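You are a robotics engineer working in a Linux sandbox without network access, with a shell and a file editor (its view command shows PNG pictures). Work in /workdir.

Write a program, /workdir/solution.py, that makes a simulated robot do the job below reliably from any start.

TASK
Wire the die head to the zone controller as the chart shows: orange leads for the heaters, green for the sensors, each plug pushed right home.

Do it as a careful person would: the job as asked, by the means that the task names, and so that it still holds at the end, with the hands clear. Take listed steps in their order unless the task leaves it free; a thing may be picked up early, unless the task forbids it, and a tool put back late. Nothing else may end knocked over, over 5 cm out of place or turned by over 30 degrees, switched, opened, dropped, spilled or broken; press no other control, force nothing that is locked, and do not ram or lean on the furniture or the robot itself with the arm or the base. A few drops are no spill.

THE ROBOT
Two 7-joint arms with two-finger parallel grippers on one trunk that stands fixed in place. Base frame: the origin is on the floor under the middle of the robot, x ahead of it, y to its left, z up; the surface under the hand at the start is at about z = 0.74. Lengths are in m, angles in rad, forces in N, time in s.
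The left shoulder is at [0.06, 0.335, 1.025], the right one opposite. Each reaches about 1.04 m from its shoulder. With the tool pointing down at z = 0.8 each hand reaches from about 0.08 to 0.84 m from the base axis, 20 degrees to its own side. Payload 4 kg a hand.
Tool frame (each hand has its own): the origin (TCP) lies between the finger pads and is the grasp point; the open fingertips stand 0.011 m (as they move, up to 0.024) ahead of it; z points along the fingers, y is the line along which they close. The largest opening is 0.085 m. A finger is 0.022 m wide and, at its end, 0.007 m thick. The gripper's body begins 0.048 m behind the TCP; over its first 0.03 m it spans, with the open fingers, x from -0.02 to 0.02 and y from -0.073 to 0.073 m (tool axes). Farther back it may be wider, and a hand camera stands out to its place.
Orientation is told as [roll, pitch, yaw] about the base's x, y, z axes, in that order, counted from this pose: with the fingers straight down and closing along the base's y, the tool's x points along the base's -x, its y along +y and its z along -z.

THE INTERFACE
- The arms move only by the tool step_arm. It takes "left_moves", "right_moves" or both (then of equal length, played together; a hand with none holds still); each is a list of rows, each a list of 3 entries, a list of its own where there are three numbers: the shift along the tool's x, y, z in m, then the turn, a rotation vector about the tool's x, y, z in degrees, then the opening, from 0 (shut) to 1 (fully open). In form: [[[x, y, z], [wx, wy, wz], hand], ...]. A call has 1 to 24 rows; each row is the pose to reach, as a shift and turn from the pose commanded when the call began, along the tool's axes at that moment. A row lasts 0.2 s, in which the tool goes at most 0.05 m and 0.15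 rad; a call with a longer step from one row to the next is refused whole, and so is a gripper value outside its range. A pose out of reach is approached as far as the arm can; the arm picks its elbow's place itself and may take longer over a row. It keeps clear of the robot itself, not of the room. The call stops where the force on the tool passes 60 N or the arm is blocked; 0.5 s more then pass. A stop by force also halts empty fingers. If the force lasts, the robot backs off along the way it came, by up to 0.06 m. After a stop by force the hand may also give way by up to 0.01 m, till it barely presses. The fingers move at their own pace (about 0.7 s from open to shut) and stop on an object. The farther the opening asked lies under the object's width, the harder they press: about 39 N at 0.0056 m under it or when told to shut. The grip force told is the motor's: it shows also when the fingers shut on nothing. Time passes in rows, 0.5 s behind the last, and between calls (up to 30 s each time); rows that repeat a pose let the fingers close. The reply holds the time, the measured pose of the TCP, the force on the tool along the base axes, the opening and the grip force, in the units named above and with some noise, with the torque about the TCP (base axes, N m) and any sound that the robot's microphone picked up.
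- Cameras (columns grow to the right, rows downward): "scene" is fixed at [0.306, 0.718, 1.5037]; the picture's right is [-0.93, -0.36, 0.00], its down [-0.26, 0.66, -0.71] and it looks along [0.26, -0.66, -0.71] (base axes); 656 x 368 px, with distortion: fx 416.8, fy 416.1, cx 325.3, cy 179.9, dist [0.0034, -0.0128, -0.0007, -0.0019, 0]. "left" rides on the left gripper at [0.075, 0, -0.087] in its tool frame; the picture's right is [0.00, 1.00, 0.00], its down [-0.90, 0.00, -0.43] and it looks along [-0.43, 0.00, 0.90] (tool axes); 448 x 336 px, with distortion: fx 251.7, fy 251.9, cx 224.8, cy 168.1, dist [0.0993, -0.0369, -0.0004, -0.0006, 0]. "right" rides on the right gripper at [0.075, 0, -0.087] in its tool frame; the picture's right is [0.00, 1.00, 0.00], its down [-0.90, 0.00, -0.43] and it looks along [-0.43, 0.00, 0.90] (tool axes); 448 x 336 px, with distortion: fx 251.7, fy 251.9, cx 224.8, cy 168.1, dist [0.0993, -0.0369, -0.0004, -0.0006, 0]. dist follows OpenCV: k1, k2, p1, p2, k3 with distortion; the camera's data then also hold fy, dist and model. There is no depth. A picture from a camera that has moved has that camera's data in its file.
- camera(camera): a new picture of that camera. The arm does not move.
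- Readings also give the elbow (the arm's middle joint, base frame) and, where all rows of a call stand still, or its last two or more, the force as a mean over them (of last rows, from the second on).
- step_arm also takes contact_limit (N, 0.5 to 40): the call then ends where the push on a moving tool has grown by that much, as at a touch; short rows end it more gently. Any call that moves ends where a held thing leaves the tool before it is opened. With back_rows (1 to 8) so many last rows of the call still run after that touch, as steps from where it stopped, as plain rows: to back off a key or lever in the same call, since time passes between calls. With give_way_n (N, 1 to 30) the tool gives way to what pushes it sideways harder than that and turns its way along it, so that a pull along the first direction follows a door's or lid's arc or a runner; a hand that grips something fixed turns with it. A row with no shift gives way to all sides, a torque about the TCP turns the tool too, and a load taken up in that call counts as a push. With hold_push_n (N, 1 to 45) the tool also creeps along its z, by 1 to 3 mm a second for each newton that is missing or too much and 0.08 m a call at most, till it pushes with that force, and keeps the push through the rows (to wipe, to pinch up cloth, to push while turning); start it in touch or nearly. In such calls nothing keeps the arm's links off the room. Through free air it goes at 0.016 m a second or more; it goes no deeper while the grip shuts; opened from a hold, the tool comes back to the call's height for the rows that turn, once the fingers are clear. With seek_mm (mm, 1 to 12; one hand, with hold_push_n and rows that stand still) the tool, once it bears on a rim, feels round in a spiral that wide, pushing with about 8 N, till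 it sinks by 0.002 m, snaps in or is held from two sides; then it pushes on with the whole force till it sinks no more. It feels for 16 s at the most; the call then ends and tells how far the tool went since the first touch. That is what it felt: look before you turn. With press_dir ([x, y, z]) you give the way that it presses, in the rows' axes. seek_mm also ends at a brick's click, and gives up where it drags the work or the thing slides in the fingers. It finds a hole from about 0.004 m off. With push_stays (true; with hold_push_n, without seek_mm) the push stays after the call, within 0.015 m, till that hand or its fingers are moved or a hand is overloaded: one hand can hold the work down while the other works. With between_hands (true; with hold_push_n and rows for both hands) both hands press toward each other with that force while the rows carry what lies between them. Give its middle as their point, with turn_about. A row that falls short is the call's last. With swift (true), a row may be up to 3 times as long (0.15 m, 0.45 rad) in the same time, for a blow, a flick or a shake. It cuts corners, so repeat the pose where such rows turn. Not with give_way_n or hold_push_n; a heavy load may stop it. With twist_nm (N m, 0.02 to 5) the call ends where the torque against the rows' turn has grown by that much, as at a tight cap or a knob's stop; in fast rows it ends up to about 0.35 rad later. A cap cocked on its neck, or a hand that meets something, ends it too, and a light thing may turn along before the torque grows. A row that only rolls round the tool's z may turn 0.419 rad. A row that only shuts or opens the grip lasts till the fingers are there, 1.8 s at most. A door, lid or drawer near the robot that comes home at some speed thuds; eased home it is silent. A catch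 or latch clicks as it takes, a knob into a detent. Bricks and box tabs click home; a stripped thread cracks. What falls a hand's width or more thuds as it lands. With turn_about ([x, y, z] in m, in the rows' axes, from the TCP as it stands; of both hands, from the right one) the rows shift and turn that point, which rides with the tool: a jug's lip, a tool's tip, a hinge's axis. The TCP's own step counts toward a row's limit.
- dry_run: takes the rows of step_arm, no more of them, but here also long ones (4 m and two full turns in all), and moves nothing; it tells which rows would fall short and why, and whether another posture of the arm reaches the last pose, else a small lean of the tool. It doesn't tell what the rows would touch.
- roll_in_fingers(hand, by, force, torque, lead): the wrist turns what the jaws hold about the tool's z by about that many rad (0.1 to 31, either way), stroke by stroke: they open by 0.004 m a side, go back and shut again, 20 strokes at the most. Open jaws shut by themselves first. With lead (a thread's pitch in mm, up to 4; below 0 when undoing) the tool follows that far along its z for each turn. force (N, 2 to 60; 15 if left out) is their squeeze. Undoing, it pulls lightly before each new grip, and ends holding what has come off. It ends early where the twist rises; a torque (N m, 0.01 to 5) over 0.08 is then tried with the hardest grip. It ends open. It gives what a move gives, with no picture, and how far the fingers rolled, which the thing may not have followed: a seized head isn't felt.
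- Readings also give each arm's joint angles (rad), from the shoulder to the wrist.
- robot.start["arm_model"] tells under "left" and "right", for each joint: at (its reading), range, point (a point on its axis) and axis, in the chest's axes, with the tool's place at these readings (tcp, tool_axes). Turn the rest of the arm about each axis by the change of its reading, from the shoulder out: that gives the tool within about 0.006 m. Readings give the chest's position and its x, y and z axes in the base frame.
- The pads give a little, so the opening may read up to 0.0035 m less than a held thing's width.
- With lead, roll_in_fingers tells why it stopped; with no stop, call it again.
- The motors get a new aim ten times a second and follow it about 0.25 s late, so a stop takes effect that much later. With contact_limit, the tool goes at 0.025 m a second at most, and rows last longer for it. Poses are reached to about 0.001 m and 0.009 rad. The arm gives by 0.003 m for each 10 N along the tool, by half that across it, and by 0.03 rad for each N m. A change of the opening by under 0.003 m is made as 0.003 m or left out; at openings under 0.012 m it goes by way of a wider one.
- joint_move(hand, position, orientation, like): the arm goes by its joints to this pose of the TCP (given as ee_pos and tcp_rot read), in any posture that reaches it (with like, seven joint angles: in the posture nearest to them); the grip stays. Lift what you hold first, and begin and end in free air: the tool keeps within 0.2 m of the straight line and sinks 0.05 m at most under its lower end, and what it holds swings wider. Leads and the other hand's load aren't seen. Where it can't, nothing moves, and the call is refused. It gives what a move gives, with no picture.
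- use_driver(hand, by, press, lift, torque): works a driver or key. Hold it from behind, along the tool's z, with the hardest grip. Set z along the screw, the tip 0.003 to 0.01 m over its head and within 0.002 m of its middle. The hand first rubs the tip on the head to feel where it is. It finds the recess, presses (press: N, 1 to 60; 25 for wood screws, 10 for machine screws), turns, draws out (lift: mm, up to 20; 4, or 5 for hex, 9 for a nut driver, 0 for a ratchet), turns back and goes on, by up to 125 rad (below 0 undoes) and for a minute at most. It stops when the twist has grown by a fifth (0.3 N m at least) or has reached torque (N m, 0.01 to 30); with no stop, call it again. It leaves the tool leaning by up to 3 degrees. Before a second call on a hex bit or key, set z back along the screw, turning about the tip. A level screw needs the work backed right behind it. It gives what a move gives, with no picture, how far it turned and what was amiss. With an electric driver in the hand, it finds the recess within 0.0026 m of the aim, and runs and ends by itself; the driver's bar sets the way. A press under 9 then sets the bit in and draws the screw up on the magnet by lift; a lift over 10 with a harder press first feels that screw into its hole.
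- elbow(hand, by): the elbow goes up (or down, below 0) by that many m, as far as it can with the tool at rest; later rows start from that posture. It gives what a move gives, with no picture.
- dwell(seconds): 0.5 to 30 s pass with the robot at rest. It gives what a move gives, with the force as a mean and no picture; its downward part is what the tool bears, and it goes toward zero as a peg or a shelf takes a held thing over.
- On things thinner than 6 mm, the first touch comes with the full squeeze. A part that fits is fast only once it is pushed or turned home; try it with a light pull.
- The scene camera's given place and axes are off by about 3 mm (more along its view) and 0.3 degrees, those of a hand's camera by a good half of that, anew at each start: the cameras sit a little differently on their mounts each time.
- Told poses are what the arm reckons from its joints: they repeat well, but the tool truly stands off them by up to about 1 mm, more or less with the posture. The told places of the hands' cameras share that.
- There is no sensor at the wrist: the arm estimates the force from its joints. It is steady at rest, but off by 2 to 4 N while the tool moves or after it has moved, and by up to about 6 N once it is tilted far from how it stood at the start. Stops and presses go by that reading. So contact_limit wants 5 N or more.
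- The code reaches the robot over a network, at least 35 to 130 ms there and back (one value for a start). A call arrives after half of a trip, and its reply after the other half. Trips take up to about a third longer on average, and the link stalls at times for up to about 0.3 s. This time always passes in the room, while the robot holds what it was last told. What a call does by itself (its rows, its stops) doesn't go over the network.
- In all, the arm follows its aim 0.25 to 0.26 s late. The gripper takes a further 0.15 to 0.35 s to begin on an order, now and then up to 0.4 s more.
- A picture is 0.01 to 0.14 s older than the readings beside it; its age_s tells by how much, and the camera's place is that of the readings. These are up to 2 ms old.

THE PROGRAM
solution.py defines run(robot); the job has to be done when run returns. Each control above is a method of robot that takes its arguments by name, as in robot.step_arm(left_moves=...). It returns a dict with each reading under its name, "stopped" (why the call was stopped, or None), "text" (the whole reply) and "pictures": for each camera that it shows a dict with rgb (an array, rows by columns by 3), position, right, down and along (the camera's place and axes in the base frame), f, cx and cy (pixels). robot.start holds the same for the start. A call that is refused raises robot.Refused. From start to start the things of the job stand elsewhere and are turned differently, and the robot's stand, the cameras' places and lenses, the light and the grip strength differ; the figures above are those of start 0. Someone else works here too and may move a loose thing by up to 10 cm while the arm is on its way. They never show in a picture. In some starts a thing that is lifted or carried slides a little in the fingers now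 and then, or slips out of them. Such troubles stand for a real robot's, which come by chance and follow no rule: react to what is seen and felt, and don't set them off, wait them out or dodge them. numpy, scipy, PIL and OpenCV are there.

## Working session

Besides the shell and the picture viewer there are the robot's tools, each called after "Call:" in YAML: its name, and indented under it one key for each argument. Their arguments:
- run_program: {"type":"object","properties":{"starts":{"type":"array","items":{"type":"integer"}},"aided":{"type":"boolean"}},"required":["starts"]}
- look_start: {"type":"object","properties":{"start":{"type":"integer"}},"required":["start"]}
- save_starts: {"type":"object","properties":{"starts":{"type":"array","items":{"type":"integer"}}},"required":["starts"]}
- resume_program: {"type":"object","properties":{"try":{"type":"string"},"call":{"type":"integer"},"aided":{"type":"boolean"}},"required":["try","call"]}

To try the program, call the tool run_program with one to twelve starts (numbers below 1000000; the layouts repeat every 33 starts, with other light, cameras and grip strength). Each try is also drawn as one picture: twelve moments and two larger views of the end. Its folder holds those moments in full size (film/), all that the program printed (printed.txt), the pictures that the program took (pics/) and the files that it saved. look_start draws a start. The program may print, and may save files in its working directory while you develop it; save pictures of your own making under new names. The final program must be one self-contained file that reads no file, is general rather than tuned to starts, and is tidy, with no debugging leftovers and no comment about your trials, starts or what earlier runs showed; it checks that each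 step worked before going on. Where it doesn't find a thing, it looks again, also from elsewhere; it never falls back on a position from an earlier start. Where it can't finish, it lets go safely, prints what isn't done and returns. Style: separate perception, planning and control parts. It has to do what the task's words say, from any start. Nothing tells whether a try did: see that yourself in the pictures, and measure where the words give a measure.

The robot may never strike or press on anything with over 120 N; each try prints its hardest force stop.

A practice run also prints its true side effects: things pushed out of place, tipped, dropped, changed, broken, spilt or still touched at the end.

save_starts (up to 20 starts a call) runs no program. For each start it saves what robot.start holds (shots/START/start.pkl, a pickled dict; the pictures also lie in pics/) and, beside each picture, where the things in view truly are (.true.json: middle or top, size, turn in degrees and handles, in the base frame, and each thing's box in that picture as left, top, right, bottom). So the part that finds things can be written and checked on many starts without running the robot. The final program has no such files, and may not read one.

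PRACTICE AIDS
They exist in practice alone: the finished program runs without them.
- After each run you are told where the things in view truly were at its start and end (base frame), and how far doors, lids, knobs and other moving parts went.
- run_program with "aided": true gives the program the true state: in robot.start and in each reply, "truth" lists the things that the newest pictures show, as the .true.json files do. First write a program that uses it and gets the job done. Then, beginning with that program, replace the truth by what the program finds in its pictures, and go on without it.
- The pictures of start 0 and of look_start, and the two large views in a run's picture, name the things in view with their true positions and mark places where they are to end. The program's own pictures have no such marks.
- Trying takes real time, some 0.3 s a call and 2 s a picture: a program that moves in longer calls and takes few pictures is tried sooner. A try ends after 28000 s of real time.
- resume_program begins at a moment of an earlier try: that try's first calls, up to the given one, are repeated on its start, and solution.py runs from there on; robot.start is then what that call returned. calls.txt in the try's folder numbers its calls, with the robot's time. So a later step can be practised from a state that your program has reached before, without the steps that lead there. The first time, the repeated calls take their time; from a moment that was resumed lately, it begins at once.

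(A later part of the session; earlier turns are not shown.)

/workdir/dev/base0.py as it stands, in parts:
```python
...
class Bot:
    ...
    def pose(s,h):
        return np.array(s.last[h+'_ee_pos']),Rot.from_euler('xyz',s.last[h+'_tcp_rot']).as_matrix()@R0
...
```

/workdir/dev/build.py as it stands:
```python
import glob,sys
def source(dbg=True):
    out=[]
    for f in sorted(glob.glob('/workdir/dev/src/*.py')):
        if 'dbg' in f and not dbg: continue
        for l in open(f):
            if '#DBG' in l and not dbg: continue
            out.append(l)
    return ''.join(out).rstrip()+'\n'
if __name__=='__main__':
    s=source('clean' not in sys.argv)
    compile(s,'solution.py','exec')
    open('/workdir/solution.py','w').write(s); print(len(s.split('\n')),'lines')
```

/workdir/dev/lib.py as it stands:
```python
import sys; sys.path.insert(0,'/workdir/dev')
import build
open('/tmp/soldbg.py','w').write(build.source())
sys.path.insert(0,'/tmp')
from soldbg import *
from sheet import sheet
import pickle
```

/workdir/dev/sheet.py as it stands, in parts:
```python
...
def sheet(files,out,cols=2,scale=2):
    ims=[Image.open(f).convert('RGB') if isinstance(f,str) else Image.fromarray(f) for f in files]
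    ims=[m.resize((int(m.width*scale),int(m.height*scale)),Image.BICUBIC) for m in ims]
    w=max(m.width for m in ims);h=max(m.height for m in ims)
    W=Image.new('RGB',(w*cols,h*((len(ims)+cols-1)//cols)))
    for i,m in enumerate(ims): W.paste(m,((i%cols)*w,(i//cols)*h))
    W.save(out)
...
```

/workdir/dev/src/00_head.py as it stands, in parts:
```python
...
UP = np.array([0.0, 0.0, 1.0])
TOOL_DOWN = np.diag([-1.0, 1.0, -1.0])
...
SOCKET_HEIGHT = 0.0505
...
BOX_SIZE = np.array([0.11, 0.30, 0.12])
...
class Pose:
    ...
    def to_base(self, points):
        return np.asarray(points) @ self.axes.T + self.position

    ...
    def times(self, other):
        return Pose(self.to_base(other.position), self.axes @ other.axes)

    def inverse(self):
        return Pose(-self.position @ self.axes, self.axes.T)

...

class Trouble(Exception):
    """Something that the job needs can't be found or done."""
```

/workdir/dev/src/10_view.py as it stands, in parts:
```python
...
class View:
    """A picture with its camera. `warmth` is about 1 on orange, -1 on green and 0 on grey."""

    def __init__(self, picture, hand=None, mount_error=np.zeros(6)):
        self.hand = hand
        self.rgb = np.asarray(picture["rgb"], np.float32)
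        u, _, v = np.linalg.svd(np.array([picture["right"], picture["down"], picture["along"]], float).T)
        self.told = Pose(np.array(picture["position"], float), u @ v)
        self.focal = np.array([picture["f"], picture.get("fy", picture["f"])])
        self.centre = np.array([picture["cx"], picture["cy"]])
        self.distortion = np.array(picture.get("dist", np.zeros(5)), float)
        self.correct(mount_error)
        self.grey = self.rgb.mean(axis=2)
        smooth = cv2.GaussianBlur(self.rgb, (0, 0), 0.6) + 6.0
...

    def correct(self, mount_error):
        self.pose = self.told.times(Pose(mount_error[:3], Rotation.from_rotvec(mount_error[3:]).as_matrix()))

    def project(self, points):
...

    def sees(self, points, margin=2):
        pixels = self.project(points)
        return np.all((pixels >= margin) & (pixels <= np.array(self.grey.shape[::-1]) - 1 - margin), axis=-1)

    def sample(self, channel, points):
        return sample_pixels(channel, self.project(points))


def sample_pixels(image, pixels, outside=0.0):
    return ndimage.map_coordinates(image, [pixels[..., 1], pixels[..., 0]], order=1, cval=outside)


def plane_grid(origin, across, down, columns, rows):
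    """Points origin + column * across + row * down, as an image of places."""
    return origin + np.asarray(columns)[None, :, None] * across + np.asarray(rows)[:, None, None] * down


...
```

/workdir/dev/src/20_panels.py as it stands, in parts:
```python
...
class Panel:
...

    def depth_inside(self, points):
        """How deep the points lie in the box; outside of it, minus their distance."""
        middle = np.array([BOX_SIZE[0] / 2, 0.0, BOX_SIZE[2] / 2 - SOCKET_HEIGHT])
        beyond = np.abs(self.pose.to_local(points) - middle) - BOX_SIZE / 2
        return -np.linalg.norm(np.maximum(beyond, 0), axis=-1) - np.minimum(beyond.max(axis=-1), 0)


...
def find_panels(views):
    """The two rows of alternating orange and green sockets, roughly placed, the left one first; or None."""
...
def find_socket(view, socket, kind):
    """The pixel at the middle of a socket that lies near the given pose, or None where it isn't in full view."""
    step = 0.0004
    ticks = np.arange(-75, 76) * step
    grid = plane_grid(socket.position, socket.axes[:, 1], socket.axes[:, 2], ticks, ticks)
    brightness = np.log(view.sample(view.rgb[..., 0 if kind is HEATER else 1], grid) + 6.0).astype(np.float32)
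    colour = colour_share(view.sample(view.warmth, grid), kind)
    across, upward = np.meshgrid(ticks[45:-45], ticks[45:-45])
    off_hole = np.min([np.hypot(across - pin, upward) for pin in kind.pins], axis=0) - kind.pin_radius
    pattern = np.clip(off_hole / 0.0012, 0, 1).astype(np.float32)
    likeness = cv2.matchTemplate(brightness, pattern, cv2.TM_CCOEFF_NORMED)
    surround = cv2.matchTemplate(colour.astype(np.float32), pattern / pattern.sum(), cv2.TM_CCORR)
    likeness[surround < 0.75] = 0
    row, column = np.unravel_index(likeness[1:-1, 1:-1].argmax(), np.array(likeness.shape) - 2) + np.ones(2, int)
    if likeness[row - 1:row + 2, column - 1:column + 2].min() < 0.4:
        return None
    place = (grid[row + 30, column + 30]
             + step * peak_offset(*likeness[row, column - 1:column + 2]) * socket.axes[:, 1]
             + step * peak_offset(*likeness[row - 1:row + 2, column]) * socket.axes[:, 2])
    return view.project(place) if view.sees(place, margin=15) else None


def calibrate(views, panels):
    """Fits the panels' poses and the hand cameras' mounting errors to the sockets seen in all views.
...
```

```bash
cd /workdir; python3 - <<'EOF'
import re
p='dev/src/00_head.py'; s=open(p).read()
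s=s.replace('''class Trouble(Exception):''','''def fingertip_depth(opening):
    """How far the fingertips stand ahead of the TCP; they swing on links 0.057 long."""
    return np.sqrt(0.057 ** 2 - (opening / 2 - 0.0058) ** 2) - 0.0326


def gripper_parts(opening):
    """The gripper as blocks in the tool frame. A block runs between two rectangles (z, x from, to, y from, to)."""
    tip, inner = fingertip_depth(opening), opening / 2
    finger = [(tip, -0.011, 0.011, inner, inner + 0.008), (tip - 0.036, -0.0115, 0.0115, inner, inner + 0.014),
              (tip - 0.046, -0.0175, 0.0175, inner - 0.002, inner + 0.032),
              (-0.062, -0.02, 0.02, 0.45 * inner, 0.065 + 0.2 * inner), (-0.1, -0.02, 0.02, 0.0, 0.06)]
    mirrored = [(z, x0, x1, -y1, -y0) for z, x0, x1, y0, y1 in finger]
    blocks = [*zip(finger, finger[1:]), *zip(mirrored, mirrored[1:]),
              ((-0.048, -0.018, 0.018, -0.02, 0.02), (-0.1, -0.02, 0.02, -0.04, 0.04)),
              ((-0.1, -0.04, 0.04, -0.042, 0.042), (-0.25, -0.04, 0.04, -0.042, 0.042)),
              ((-0.082, -0.056, -0.03, -0.02, 0.02), (-0.12, -0.056, -0.03, -0.02, 0.02)),
              ((-0.084, 0.065, 0.098, -0.017, 0.017), (-0.12, 0.04, 0.098, -0.017, 0.017)),
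              ((-0.135, 0.04, 0.082, -0.05, 0.05), (-0.172, 0.04, 0.082, -0.05, 0.05))]
    return np.array([[[(x, y, z) for x in (x0, x1) for y in (y0, y1)] for z, x0, x1, y0, y1 in block]
                     for block in blocks]).reshape(-1, 8, 3)


def gripper_points(opening):
    """Points all over the gripper, in the tool frame."""
    along = np.linspace(0, 1, 4)
    weights = [np.einsum("i,j,k->ijk", [1 - a, a], [1 - b, b], [1 - c, c]).ravel()
               for a in np.linspace(0, 1, 6) for b in along for c in along]
    return (np.array(weights) @ gripper_parts(opening)).reshape(-1, 3)


class Trouble(Exception):''')
open(p,'w').write(s)
p='dev/src/10_view.py'; s=open(p).read()
s=s.replace('''    """A picture with its camera. `warmth` is about 1 on orange, -1 on green and 0 on grey."""

    def __init__(self, picture, hand=None, mount_error=np.zeros(6)):
        self.hand = hand
''','''    """A hand camera's picture. `warmth` is about 1 on orange, -1 on green and 0 on grey."""

    def __init__(self, picture, hand, tool, opening, mount_error):
        self.hand, self.tool = hand, tool
''')
s=s.replace('''/ 0.6

    def correct''','''/ 0.6
        self.clear = np.ones(self.grey.shape, np.float32)
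        for block in gripper_parts(opening)[[0, 1, 2, 4, 5, 6]]:
            self.cover(tool.to_base(block))

    def cover(self, corners):
        """Marks what lies behind this convex body as hidden."""
        outline = cv2.convexHull(np.round(self.project(corners) * 8).astype(np.int32))
        cv2.fillConvexPoly(self.clear, outline, 0.0, shift=3)

    def correct''')
s=s.replace('''    def sees(self, points, margin=2):
        pixels = self.project(points)
        return np.all((pixels >= margin) & (pixels <= np.array(self.grey.shape[::-1]) - 1 - margin), axis=-1)
''','''    def sees(self, points):
        return self.sample(self.clear, points) > 0.99
''')
s=s.replace('''def sample_pixels(image, pixels, outside=0.0):
    return ndimage.map_coordinates(image, [pixels[..., 1], pixels[..., 0]], order=1, cval=outside)


''','')
s=s.replace('''        return sample_pixels(channel, self.project(points))''','''        pixels = self.project(points)
        values = ndimage.map_coordinates(channel, pixels.reshape(-1, 2).T[::-1], order=1)
        return values.reshape(pixels.shape[:-1])''')
open(p,'w').write(s)
p='dev/src/20_panels.py'; s=open(p).read()
s=s.replace("    return view.project(place) if view.sees(place, margin=15) else None","    return view.project(place) if view.sees(grid[row:row + 61:10, column:column + 61:10]).all() else None")
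s=s.replace('''    def depth_inside(self''','''    def corners(self):
        return self.pose.to_base((np.array(list(itertools.product((0, 1), (-0.5, 0.5), (0, 1)))) * BOX_SIZE
                                  - SOCKET_HEIGHT * UP))

    def depth_inside(self''')
open(p,'w').write(s)
EOF
cat >> dev/lib.py <<'EOF'
def tool_of(st,c): return Pose(np.array(st[c+'_ee_pos']),Rotation.from_euler('xyz',st[c+'_tcp_rot']).as_matrix()@TOOL_DOWN)
def mkview(pic,c,st,m=np.zeros(6)): return View(pic,c,tool_of(st,c),st[c+'_width'],m)
def load5(s):
    L=pickle.load(open(f'/workdir/runs/005_start{s}/log.pkl','rb'))
    return [mkview(r['pictures'][c],c,r['state']) for c,r in L],L
EOF
cat > /tmp/a.py <<'EOF'
import sys; sys.path.insert(0,'dev')
from lib import *
def ov(v):
    im=np.clip(v.rgb*1.6,0,255).astype(np.uint8); e=cv2.morphologyEx(v.clear,cv2.MORPH_GRADIENT,np.ones((2,2)))>0; im[e]=(255,0,255); return im[150:]
V,L=load5(4)
out=[ov(V[0])]
L=pickle.load(open('runs/003_start0/log.pkl','rb'))
for k,w in((0,0.0393),(3,0.0248),(13,0.0179)):
    c,r=L[k]; p=r['pictures'][c]; v=View(p,c,Pose(np.zeros(3),np.eye(3)),0,np.zeros(6))
    cam=Pose(np.array([0.0758,0,-0.0877]),np.array([[0,1,0],[-0.9021,0,-0.4317],[-0.4317,0,0.9021]]).T)
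    out.append(ov(View(p,c,v.told.times(cam.inverse()),w,np.zeros(6))))
sheet(out,'v/a.png',2,2)
out=[]
for s in (0,1,4,6,10,13,14,18):
    V,L=load5(s); P=find_panels(V[2:4]); calibrate(V[2:10],P)
    p=P[0].pose
    g=plane_grid(p.to_base([0.2,0,0]),-p.axes[:,1],-UP,np.arange(-0.25,0.25,0.001),np.arange(-0.40,-0.08,0.001))
    out.append(np.dstack([V[10].sample(V[10].rgb[...,i],g) for i in range(3)]).astype(np.uint8))
    if s==0:
        g=plane_grid(p.to_base([0,0,0.12-0.0505]),-p.axes[:,1],-p.axes[:,0],np.arange(-0.25,0.25,0.001),np.arange(-0.2,0.12,0.001))
        top=np.dstack([V[0].sample(V[0].rgb[...,i],g) for i in range(3)]).astype(np.uint8)
sheet(out+[top],'v/b.png',3,1)
EOF
python3 /tmp/a.py
```

```text
[0 #0] calib 37 0.2204 0.5702 [ 0.6641  0.1116  0.0004  0.6629 -0.2088 -0.0039  0.7887] [[0.6, 0.3, -1.6, -0.4, 3.4, 0.4], [1.1, 0.2, -0.2, -0.2, 0.7, 0.8]]
[0 #0] calib 37 0.1907 0.5062 [ 0.6647  0.207  -0.0081  0.6638 -0.1129 -0.0006  0.7897] [[-0.8, 0.6, -1.8, -0.6, 6.0, -1.2], [-1.3, -0.8, -0.0, -0.1, 1.5, 0.3]]
[0 #0] calib 32 0.1789 0.5337 [ 0.6143  0.2613 -0.0015  0.6143 -0.0584  0.001   0.7908] [[-1.2, -2.2, -0.8, -2.9, 1.3, -4.2], [-0.6, 0.1, -3.2, -0.6, -1.6, -3.4]]
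[0 #0] calib 37 0.1521 0.6399 [ 0.5653  0.1112 -0.0008  0.5653 -0.209  -0.      0.7903] [[0.0, -0.7, -0.5, -3.0, 3.4, -0.6], [0.6, 0.7, 1.8, -1.8, -1.5, -0.4]]
[0 #0] calib 34 0.3721 1.1974 [ 0.7141  0.11    0.0016  0.7139 -0.2102 -0.0014  0.7933] [[-0.5, 1.8, -2.1, -3.2, -2.4, 0.8], [1.4, 1.2, -3.0, -2.7, -0.3, 3.0]]
[0 #0] calib 38 0.1237 0.3746 [ 0.6656  0.211   0.0041  0.6666 -0.1095  0.0003  0.7912] [[0.2, 0.4, -0.8, -1.6, -0.0, -1.1], [0.9, 0.1, 1.4, 0.3, 4.3, -3.5]]
[0 #0] calib 36 0.2605 0.8546 [ 0.7152  0.1616 -0.0086  0.713  -0.1592 -0.0076  0.7921] [[-2.2, 0.2, 1.8, 0.9, -2.8, 4.2], [-0.2, 0.1, 1.0, -0.8, -1.6, 0.9]]
[0 #0] calib 38 1.4283 9.2927 [ 0.7136  0.2105 -0.0014  0.7131 -0.1093 -0.0028  0.7896] [[0.4, -0.7, -3.4, -2.0, -4.7, 2.9], [2.7, 0.0, 3.3, -2.1, -2.2, 1.3]]
```

View /workdir/v/a.png

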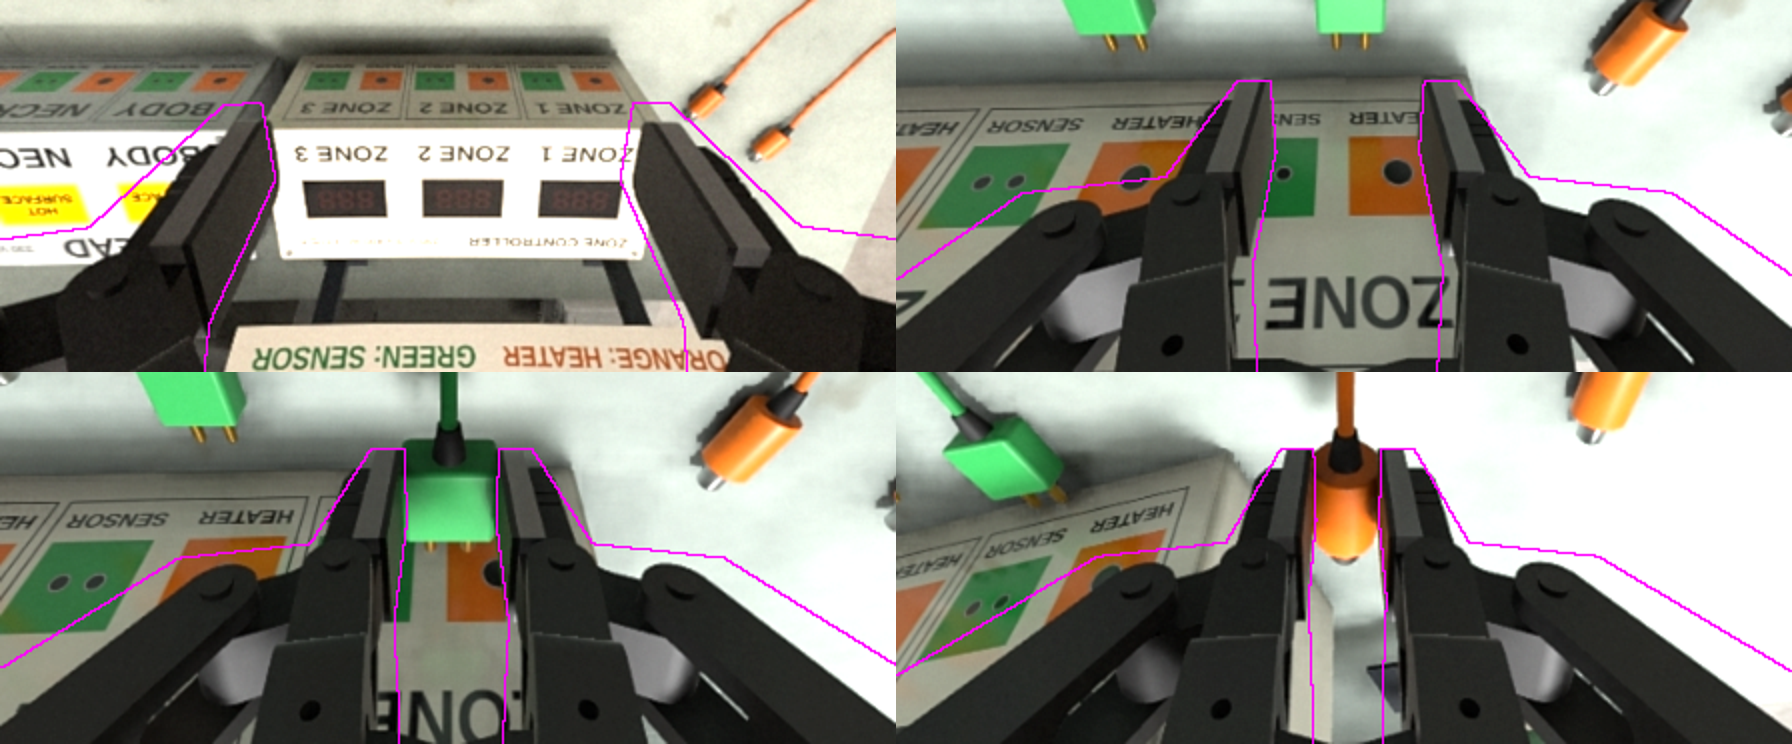

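View /workdir/v/b.png

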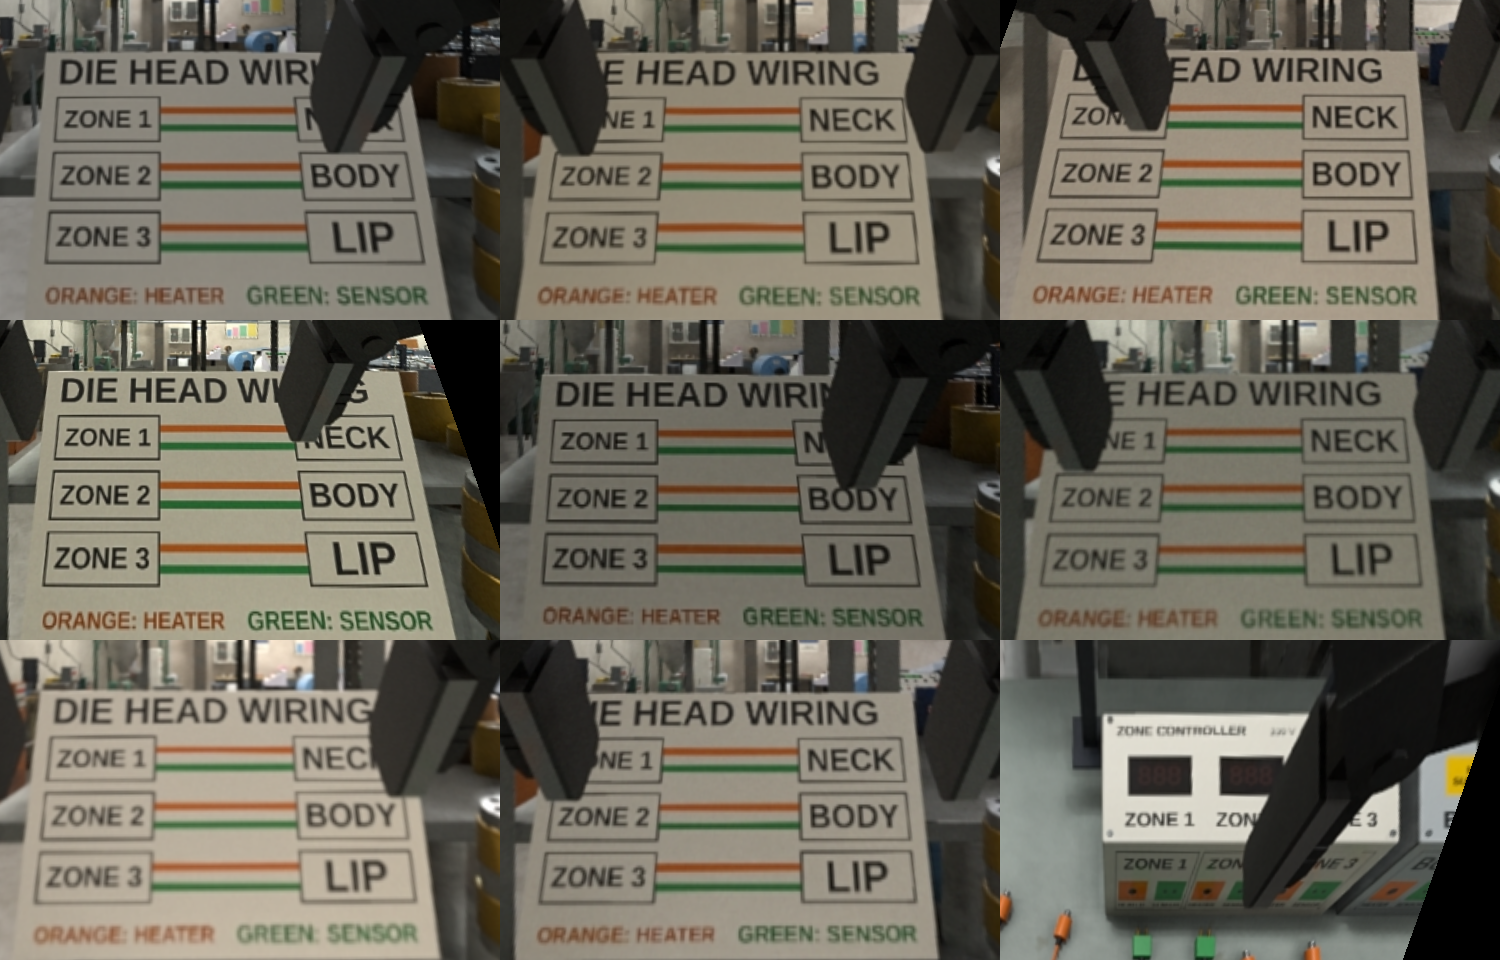

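```bash
cd /workdir; ls; ls dev dev/src runs v 2>/dev/null; wc -l dev/src/*.py dev/*.py
```

```text
dev
pics
runs
shots
solution.py
start0
v
dev:
base0.py
build.py
cam0.py
kin0.py
lib.py
sheet.py
src

dev/src:
00_head.py
01_dbg.py
10_view.py
20_panels.py

runs:
002_start0
003_start0
004_start0
005_start0
005_start1
005_start10
005_start13
005_start14
005_start18
005_start4
005_start6
006_start0

v:
a.png
b.png
  142 dev/src/00_head.py
    8 dev/src/01_dbg.py
   72 dev/src/10_view.py
  116 dev/src/20_panels.py
   30 dev/base0.py
   13 dev/build.py
   28 dev/cam0.py
   25 dev/kin0.py
   12 dev/lib.py
   11 dev/sheet.py
  457 total
```

```bash
cd /workdir; cat dev/src/00_head.py dev/src/01_dbg.py dev/src/10_view.py
```

```text
"""Wires the die head to the zone controller as the chart shows.

Perception finds the socket panels, reads the chart and the labels, and finds the plugs and their cords.
Planning picks the next plug, its socket and a hand with room to grasp it.
Control carries the plug over, pushes it home and checks that it is fast.
Lengths are in m, angles in rad and forces in N; places are in the base frame unless noted.
"""
import itertools
from dataclasses import dataclass, field

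import cv2
import numpy as np
from scipy import ndimage
from scipy.optimize import least_squares, linear_sum_assignment, minimize
from scipy.spatial import cKDTree
from scipy.spatial.transform import Rotation

# ----------------------------------------------------------------------------------------------------------------------
# Dimensions of the parts, and geometry
# ----------------------------------------------------------------------------------------------------------------------

HANDS = ("left", "right")
SIDE = {"left": 1.0, "right": -1.0}
UP = np.array([0.0, 0.0, 1.0])
TOOL_DOWN = np.diag([-1.0, 1.0, -1.0])

ROUGH_TABLE_Z = 0.74
SOCKET_HEIGHT = 0.0505
SOCKET_PITCH = 0.046
SOCKET_COUNT = 6
BOX_SIZE = np.array([0.11, 0.30, 0.12])
CORD_RADIUS = 0.002


@dataclass(frozen=True, eq=False)
class Kind:
    """A kind of lead. Its plug's frame lies in the middle of the body, with x toward the pins."""
    name: str
    warmth_sign: float
    is_round: bool
    half_width: float
    half_height: float
    pins: tuple
    pin_radius: float
    half_length: float = 0.0138
    pin_length: float = 0.0122
    boot_length: float = 0.0105


HEATER = Kind("heater", 1.0, True, 0.009, 0.009, (0.0,), 0.0043)
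SENSOR = Kind("sensor", -1.0, False, 0.0125, 0.007, (-0.0055, 0.0055), 0.002)
KINDS = (HEATER, SENSOR)


def heading(yaw):
    return np.array([np.cos(yaw), np.sin(yaw), 0.0])


def wrapped(angle):
    return (angle + np.pi) % (2 * np.pi) - np.pi


def turned(yaw=0.0, pitch=0.0, roll=0.0):
    """Axes rolled about x, then pitched (x rising), then turned about the vertical."""
    return Rotation.from_euler("xyz", [roll, -pitch, yaw]).as_matrix()


def tool_axes(yaw=0.0, lean=0.0):
    """Tool axes with the fingers down, leaning toward the heading `yaw`."""
    return turned(yaw, lean) @ TOOL_DOWN


@dataclass
class Pose:
    position: np.ndarray
    axes: np.ndarray

    def to_base(self, points):
        return np.asarray(points) @ self.axes.T + self.position

    def to_local(self, points):
        return (np.asarray(points) - self.position) @ self.axes

    def shifted(self, shift):
        return Pose(self.position + shift, self.axes)

    def times(self, other):
        return Pose(self.to_base(other.position), self.axes @ other.axes)

    def inverse(self):
        return Pose(-self.position @ self.axes, self.axes.T)

    def toward(self, other, share):
        turn = Rotation.from_matrix(self.axes.T @ other.axes).as_rotvec()
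        return Pose(self.position + share * (other.position - self.position),
                    self.axes @ Rotation.from_rotvec(share * turn).as_matrix())

    def distance(self, other):
        return float(np.linalg.norm(self.position - other.position))

    def angle(self, other):
        return float(Rotation.from_matrix(self.axes.T @ other.axes).magnitude())

    @property
    def yaw(self):
        return float(np.arctan2(self.axes[1, 0], self.axes[0, 0]))


def fingertip_depth(opening):
    """How far the fingertips stand ahead of the TCP; they swing on links 0.057 long."""
    return np.sqrt(0.057 ** 2 - (opening / 2 - 0.0058) ** 2) - 0.0326


def gripper_parts(opening):
    """The gripper as blocks in the tool frame. A block runs between two rectangles (z, x from, to, y from, to)."""
    tip, inner = fingertip_depth(opening), opening / 2
    finger = [(tip, -0.011, 0.011, inner, inner + 0.008), (tip - 0.036, -0.0115, 0.0115, inner, inner + 0.014),
              (tip - 0.046, -0.0175, 0.0175, inner - 0.002, inner + 0.032),
              (-0.062, -0.02, 0.02, 0.45 * inner, 0.065 + 0.2 * inner), (-0.1, -0.02, 0.02, 0.0, 0.06)]
    mirrored = [(z, x0, x1, -y1, -y0) for z, x0, x1, y0, y1 in finger]
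    blocks = [*zip(finger, finger[1:]), *zip(mirrored, mirrored[1:]),
              ((-0.048, -0.018, 0.018, -0.02, 0.02), (-0.1, -0.02, 0.02, -0.04, 0.04)),
              ((-0.1, -0.04, 0.04, -0.042, 0.042), (-0.25, -0.04, 0.04, -0.042, 0.042)),
              ((-0.082, -0.056, -0.03, -0.02, 0.02), (-0.12, -0.056, -0.03, -0.02, 0.02)),
              ((-0.084, 0.065, 0.098, -0.017, 0.017), (-0.12, 0.04, 0.098, -0.017, 0.017)),
              ((-0.135, 0.04, 0.082, -0.05, 0.05), (-0.172, 0.04, 0.082, -0.05, 0.05))]
    return np.array([[[(x, y, z) for x in (x0, x1) for y in (y0, y1)] for z, x0, x1, y0, y1 in block]
                     for block in blocks]).reshape(-1, 8, 3)


def gripper_points(opening):
    """Points all over the gripper, in the tool frame."""
    along = np.linspace(0, 1, 4)
    weights = [np.einsum("i,j,k->ijk", [1 - a, a], [1 - b, b], [1 - c, c]).ravel()
               for a in np.linspace(0, 1, 6) for b in along for c in along]
    return (np.array(weights) @ gripper_parts(opening)).reshape(-1, 3)


class Trouble(Exception):
    """Something that the job needs can't be found or done."""


import pickle, time, os, traceback
np.set_printoptions(precision=4, suppress=True, linewidth=220)
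DBG = {"file": None, "log": [], "t": 0.0, "n": 0, "truth": []}
def debug(*a):
    if DBG["file"] == "off": return
    print("[%.0f #%d]" % (DBG["t"], DBG["n"]), *[round(x, 4) if isinstance(x, float) else x for x in a], file=DBG["file"], flush=True)


# ----------------------------------------------------------------------------------------------------------------------
# Perception: pictures
# ----------------------------------------------------------------------------------------------------------------------

class View:
    """A hand camera's picture. `warmth` is about 1 on orange, -1 on green and 0 on grey."""

    def __init__(self, picture, hand, tool, opening, mount_error):
        self.hand, self.tool = hand, tool
        self.rgb = np.asarray(picture["rgb"], np.float32)
        u, _, v = np.linalg.svd(np.array([picture["right"], picture["down"], picture["along"]], float).T)
        self.told = Pose(np.array(picture["position"], float), u @ v)
        self.focal = np.array([picture["f"], picture.get("fy", picture["f"])])
        self.centre = np.array([picture["cx"], picture["cy"]])
        self.distortion = np.array(picture.get("dist", np.zeros(5)), float)
        self.correct(mount_error)
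        self.grey = self.rgb.mean(axis=2)
        smooth = cv2.GaussianBlur(self.rgb, (0, 0), 0.6) + 6.0
        ratio = np.log(smooth[..., 0] / smooth[..., 1])
        self.warmth = (ratio - np.median(ratio[self.grey > np.median(self.grey)])) / 0.6
        self.clear = np.ones(self.grey.shape, np.float32)
        for block in gripper_parts(opening)[[0, 1, 2, 4, 5, 6]]:
            self.cover(tool.to_base(block))

    def cover(self, corners):
        """Marks what lies behind this convex body as hidden."""
        outline = cv2.convexHull(np.round(self.project(corners) * 8).astype(np.int32))
        cv2.fillConvexPoly(self.clear, outline, 0.0, shift=3)

    def correct(self, mount_error):
        self.pose = self.told.times(Pose(mount_error[:3], Rotation.from_rotvec(mount_error[3:]).as_matrix()))

    def project(self, points):
        local = self.pose.to_local(points)
        depth = np.maximum(local[..., 2], 1e-4)
        x, y = np.clip(local[..., 0] / depth, -1.4, 1.4), np.clip(local[..., 1] / depth, -1.2, 1.2)
        k1, k2, p1, p2, k3 = self.distortion
        r2 = x * x + y * y
        gain = 1 + r2 * (k1 + r2 * (k2 + r2 * k3))
        bent = np.stack([x * gain + 2 * p1 * x * y + p2 * (r2 + 2 * x * x),
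                         y * gain + p1 * (r2 + 2 * y * y) + 2 * p2 * x * y], axis=-1)
        return bent * self.focal + self.centre

    def rays(self, pixels):
        normal = (np.reshape(pixels, (-1, 1, 2)) - self.centre) / self.focal
        plain = cv2.undistortPoints(normal, np.eye(3), self.distortion).reshape(-1, 2)
        return np.c_[plain, np.ones(len(plain))] @ self.pose.axes.T

    def sees(self, points):
        return self.sample(self.clear, points) > 0.99

    def sample(self, channel, points):
        pixels = self.project(points)
        values = ndimage.map_coordinates(channel, pixels.reshape(-1, 2).T[::-1], order=1)
        return values.reshape(pixels.shape[:-1])


def plane_grid(origin, across, down, columns, rows):
    """Points origin + column * across + row * down, as an image of places."""
    return origin + np.asarray(columns)[None, :, None] * across + np.asarray(rows)[:, None, None] * down


def colour_share(warmth, kind):
    """How surely a pixel has the colour of this kind of lead, from 0 to 1."""
    return np.clip((kind.warmth_sign * warmth - 0.15) / 0.4, 0.0, 1.0)


def peak_offset(before, at, after):
    bend = before - 2 * at + after
    return 0.5 * (before - after) / bend if bend < 0 else 0.0
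```

```bash
cd /workdir; cat dev/src/20_panels.py; cat dev/build.py dev/lib.py dev/sheet.py
```

```text
# ----------------------------------------------------------------------------------------------------------------------
# Perception: the socket panels
# ----------------------------------------------------------------------------------------------------------------------

@dataclass(eq=False)
class Panel:
    """The front of a box. Its frame lies in the middle of the row of sockets, with x into the box."""
    pose: Pose

    def socket(self, index):
        return self.pose.times(Pose(np.array([0.0, socket_offset(index), 0.0]), np.eye(3)))

    def corners(self):
        return self.pose.to_base((np.array(list(itertools.product((0, 1), (-0.5, 0.5), (0, 1)))) * BOX_SIZE
                                  - SOCKET_HEIGHT * UP))

    def depth_inside(self, points):
        """How deep the points lie in the box; outside of it, minus their distance."""
        middle = np.array([BOX_SIZE[0] / 2, 0.0, BOX_SIZE[2] / 2 - SOCKET_HEIGHT])
        beyond = np.abs(self.pose.to_local(points) - middle) - BOX_SIZE / 2
        return -np.linalg.norm(np.maximum(beyond, 0), axis=-1) - np.minimum(beyond.max(axis=-1), 0)


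def socket_offset(index):
    return ((SOCKET_COUNT - 1) / 2 - index) * SOCKET_PITCH


def socket_kind(index):
    return KINDS[index % 2]


def find_panels(views):
    """The two rows of alternating orange and green sockets, roughly placed, the left one first; or None."""
    step = 0.003
    xs, ys = np.arange(0.40, 0.90, step), np.arange(-0.70, 0.70, step)
    grid = plane_grid((ROUGH_TABLE_Z + SOCKET_HEIGHT) * UP, heading(0), heading(np.pi / 2), xs, ys)
    maps = [{kind: cv2.GaussianBlur(colour_share(view.sample(view.warmth, grid), kind), (0, 0), 0.007 / step)
             for kind in KINDS} for view in views]
    best, best_yaw = np.zeros(grid.shape[:2]), np.zeros(grid.shape[:2])
    for yaw in np.radians(np.arange(-30, 30.1, 1.5)):
        shares = []
        for index in range(SOCKET_COUNT):
            shift = heading(yaw + np.pi / 2) * socket_offset(index) / step
            move = np.array([[1, 0, -shift[0]], [0, 1, -shift[1]]])
            shares.append([cv2.warpAffine(colours[socket_kind(index)], move, (len(xs), len(ys))) for colours in maps])
        score = (np.min(shares, axis=0) + np.mean(shares, axis=0)).max(axis=0) / 2
        best_yaw[score > best] = yaw
        best = np.maximum(best, score)
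    panels = []
    for _ in range(2):
        cell = np.unravel_index(best.argmax(), best.shape)
        if best[cell] < 0.45:
            return None
        panels.append(Panel(Pose(grid[cell], turned(best_yaw[cell]))))
        best[np.abs(ys - grid[cell][1]) < 0.9 * BOX_SIZE[1]] = 0
    return sorted(panels, key=lambda panel: -panel.pose.position[1])


def find_socket(view, socket, kind):
    """The pixel at the middle of a socket that lies near the given pose, or None where it isn't in full view."""
    step = 0.0004
    ticks = np.arange(-75, 76) * step
    grid = plane_grid(socket.position, socket.axes[:, 1], socket.axes[:, 2], ticks, ticks)
    brightness = np.log(view.sample(view.rgb[..., 0 if kind is HEATER else 1], grid) + 6.0).astype(np.float32)
    colour = colour_share(view.sample(view.warmth, grid), kind)
    across, upward = np.meshgrid(ticks[45:-45], ticks[45:-45])
    off_hole = np.min([np.hypot(across - pin, upward) for pin in kind.pins], axis=0) - kind.pin_radius
    pattern = np.clip(off_hole / 0.0012, 0, 1).astype(np.float32)
    likeness = cv2.matchTemplate(brightness, pattern, cv2.TM_CCOEFF_NORMED)
    surround = cv2.matchTemplate(colour.astype(np.float32), pattern / pattern.sum(), cv2.TM_CCORR)
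    likeness[surround < 0.75] = 0
    row, column = np.unravel_index(likeness[1:-1, 1:-1].argmax(), np.array(likeness.shape) - 2) + np.ones(2, int)
    if likeness[row - 1:row + 2, column - 1:column + 2].min() < 0.4:
        return None
    place = (grid[row + 30, column + 30]
             + step * peak_offset(*likeness[row, column - 1:column + 2]) * socket.axes[:, 1]
             + step * peak_offset(*likeness[row - 1:row + 2, column]) * socket.axes[:, 2])
    return view.project(place) if view.sees(grid[row:row + 61:10, column:column + 61:10]).all() else None


def calibrate(views, panels):
    """Fits the panels' poses and the hand cameras' mounting errors to the sockets seen in all views.

    Moves the panels, corrects the views and returns the mounting errors by hand, or None if too little is seen.
    """
    scale = np.r_[np.full(3, 0.0018), np.full(3, 0.0035)]

    def unpack(values):
        for number, panel in enumerate(panels):
            panel.pose = Pose(np.r_[values[3 * number:3 * number + 2], values[6]], turned(values[3 * number + 2]))
        mounts = dict(zip(HANDS, values[7:].reshape(2, 6) * scale))
        for view in views:
            view.correct(mounts[view.hand])
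        return mounts

    def misses(values, sightings):
        unpack(values)
        places = {panel: panel.pose.to_base([[0, socket_offset(index), 0] for index in range(SOCKET_COUNT)])
                  for panel in panels}
        errors = [(view.project(places[panel][index]) - pixel) / 0.4 for view, panel, index, pixel in sightings]
        return np.r_[np.ravel(errors), values[7:]]

    values = np.r_[np.ravel([[*panel.pose.position[:2], panel.pose.yaw] for panel in panels]),
                   panels[0].pose.position[2], np.zeros(12)]
    for _ in range(3):
        sightings = [(view, panel, index, pixel) for view in views for panel in panels for index in range(SOCKET_COUNT)
                     if view.sees(panel.socket(index).position)
                     and (pixel := find_socket(view, panel.socket(index), socket_kind(index))) is not None]
        if min(sum(sighting[1] is panel for sighting in sightings) for panel in panels) < 5:
            return None
        fit = least_squares(misses, values, args=(sightings,), loss="soft_l1", f_scale=2.0, x_scale="jac")
        values = fit.x
    debug("calib", len(sightings), np.sqrt(np.mean(fit.fun[:-12] ** 2)) * 0.4, np.abs(fit.fun[:-12]).max() * 0.4, values[:7], (values[7:].reshape(2, 6) * scale * 1000).round(1).tolist())  #DBG
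    return unpack(values) if np.median(np.abs(fit.fun[:-12])) < 2.5 else None


import glob,sys
def source(dbg=True):
    out=[]
    for f in sorted(glob.glob('/workdir/dev/src/*.py')):
        if 'dbg' in f and not dbg: continue
        for l in open(f):
            if '#DBG' in l and not dbg: continue
            out.append(l)
    return ''.join(out).rstrip()+'\n'
if __name__=='__main__':
    s=source('clean' not in sys.argv)
    compile(s,'solution.py','exec')
    open('/workdir/solution.py','w').write(s); print(len(s.split('\n')),'lines')
import sys; sys.path.insert(0,'/workdir/dev')
import build
open('/tmp/soldbg.py','w').write(build.source())
sys.path.insert(0,'/tmp')
from soldbg import *
from sheet import sheet
import pickle
def tool_of(st,c): return Pose(np.array(st[c+'_ee_pos']),Rotation.from_euler('xyz',st[c+'_tcp_rot']).as_matrix()@TOOL_DOWN)
def mkview(pic,c,st,m=np.zeros(6)): return View(pic,c,tool_of(st,c),st[c+'_width'],m)
def load5(s):
    L=pickle.load(open(f'/workdir/runs/005_start{s}/log.pkl','rb'))
    return [mkview(r['pictures'][c],c,r['state']) for c,r in L],L
import sys
from PIL import Image
def sheet(files,out,cols=2,scale=2):
    ims=[Image.open(f).convert('RGB') if isinstance(f,str) else Image.fromarray(f) for f in files]
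    ims=[m.resize((int(m.width*scale),int(m.height*scale)),Image.BICUBIC) for m in ims]
    w=max(m.width for m in ims);h=max(m.height for m in ims)
    W=Image.new('RGB',(w*cols,h*((len(ims)+cols-1)//cols)))
    for i,m in enumerate(ims): W.paste(m,((i%cols)*w,(i//cols)*h))
    W.save(out)
if __name__=='__main__':
    sheet(sys.argv[4:],sys.argv[1],int(sys.argv[2]),float(sys.argv[3]))
```

View /workdir/start0/pics/000_scene.png

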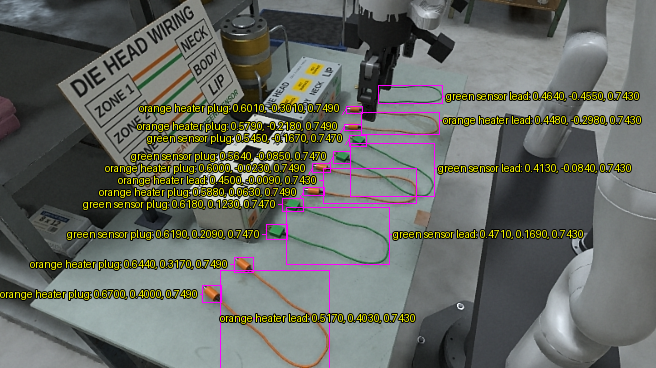

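```bash
cd /workdir; cat dev/base0.py; python3 - <<'E'
import sys; sys.path.insert(0,'dev')
from lib import *
V,L=load5(0)
sheet([v.rgb.astype(np.uint8) for v in V],'v/a.png',4,1)
for v in V: print(v.hand, v.tool.position, Rotation.from_matrix(v.tool.axes@TOOL_DOWN.T).as_euler('xyz',degrees=True))
E
```

```text
import numpy as np, pickle, time, os
from scipy.spatial.transform import Rotation as Rot
np.set_printoptions(precision=4,suppress=True,linewidth=200)
R0=np.diag([-1.,1,-1])
def ori(yaw=0,lean=0,roll=0):
    return Rot.from_euler('xyz',[roll,-lean,yaw],degrees=True).as_matrix()@R0
class Bot:
    def __init__(s,robot):
        s.r=robot; s.last=robot.start; s.open={'left':1.0,'right':1.0}; s.log=[]
    def pose(s,h):
        return np.array(s.last[h+'_ee_pos']),Rot.from_euler('xyz',s.last[h+'_tcp_rot']).as_matrix()@R0
    def rows(s,h,p,R,o,n=None,step=0.04):
        p0,Rr=s.pose(h)
        d=Rr.T@(np.array(p)-p0); w=Rot.from_matrix(Rr.T@R).as_rotvec()
        if n is None: n=int(max(1,np.ceil(np.linalg.norm(d)/step),np.ceil(np.linalg.norm(w)/0.13)))
        return [[(d*k/n).tolist(),np.degrees(w*k/n).tolist(),o] for k in range(1,n+1)]
    def go(s,h,p,R,o=None,step=0.04,**kw):
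        if o is not None: s.open[h]=o
        rows=s.rows(h,p,R,s.open[h],step=step)
        while len(rows)>24:
            s.last=s.r.step_arm(**{h+'_moves':rows[:24]},**kw)
            rows=s.rows(h,p,R,s.open[h],step=step)
        s.last=s.r.step_arm(**{h+'_moves':rows},**kw)
        p1,R1=s.pose(h)
        print('go',h,'t',s.last['t'],'err',p1-p,np.degrees(Rot.from_matrix(R1@R.T).as_rotvec()),'F',s.last[h+'_force'],'w',s.last[h+'_width'],s.last['stopped'],list(s.last.get('pictures',{})))
        return s.last
    def pic(s,c):
        r=s.r.camera(camera=c)
        s.log.append((c,r))
        return r
left [0.4703 0.2498 1.08  ] [-0.      0.1146  0.0573]
right [ 0.4701 -0.22    1.0799] [0.1146 0.1146 0.    ]
left [0.4996 0.18   0.9504] [  0.2292 -24.981   -0.1146]
right [ 0.5004 -0.1508  0.9502] [ -0.4011 -24.981    0.2865]
left [0.5509 0.2196 0.8594] [ -0.2292 -19.9962 -24.8664]
right [ 0.5506 -0.219   0.8594] [  0.4011 -20.3973  24.8091]
left [0.5492 0.1293 0.8601] [-0.1146 -5.3858 24.9237]
right [ 0.5494 -0.1303  0.8598] [ -0.2292  -4.9847 -24.9237]
left [0.55   0.1605 0.8201] [  0.1146 -24.5799  -0.2865]
right [ 0.5498 -0.1602  0.8201] [ -0.     -24.981   -0.1146]
left [0.5283 0.2019 1.15  ] [ -0.1719 -40.2216   0.2292]
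right [ 0.5    -0.1489  1.0997] [ -0.     -10.1986   0.1719]
```

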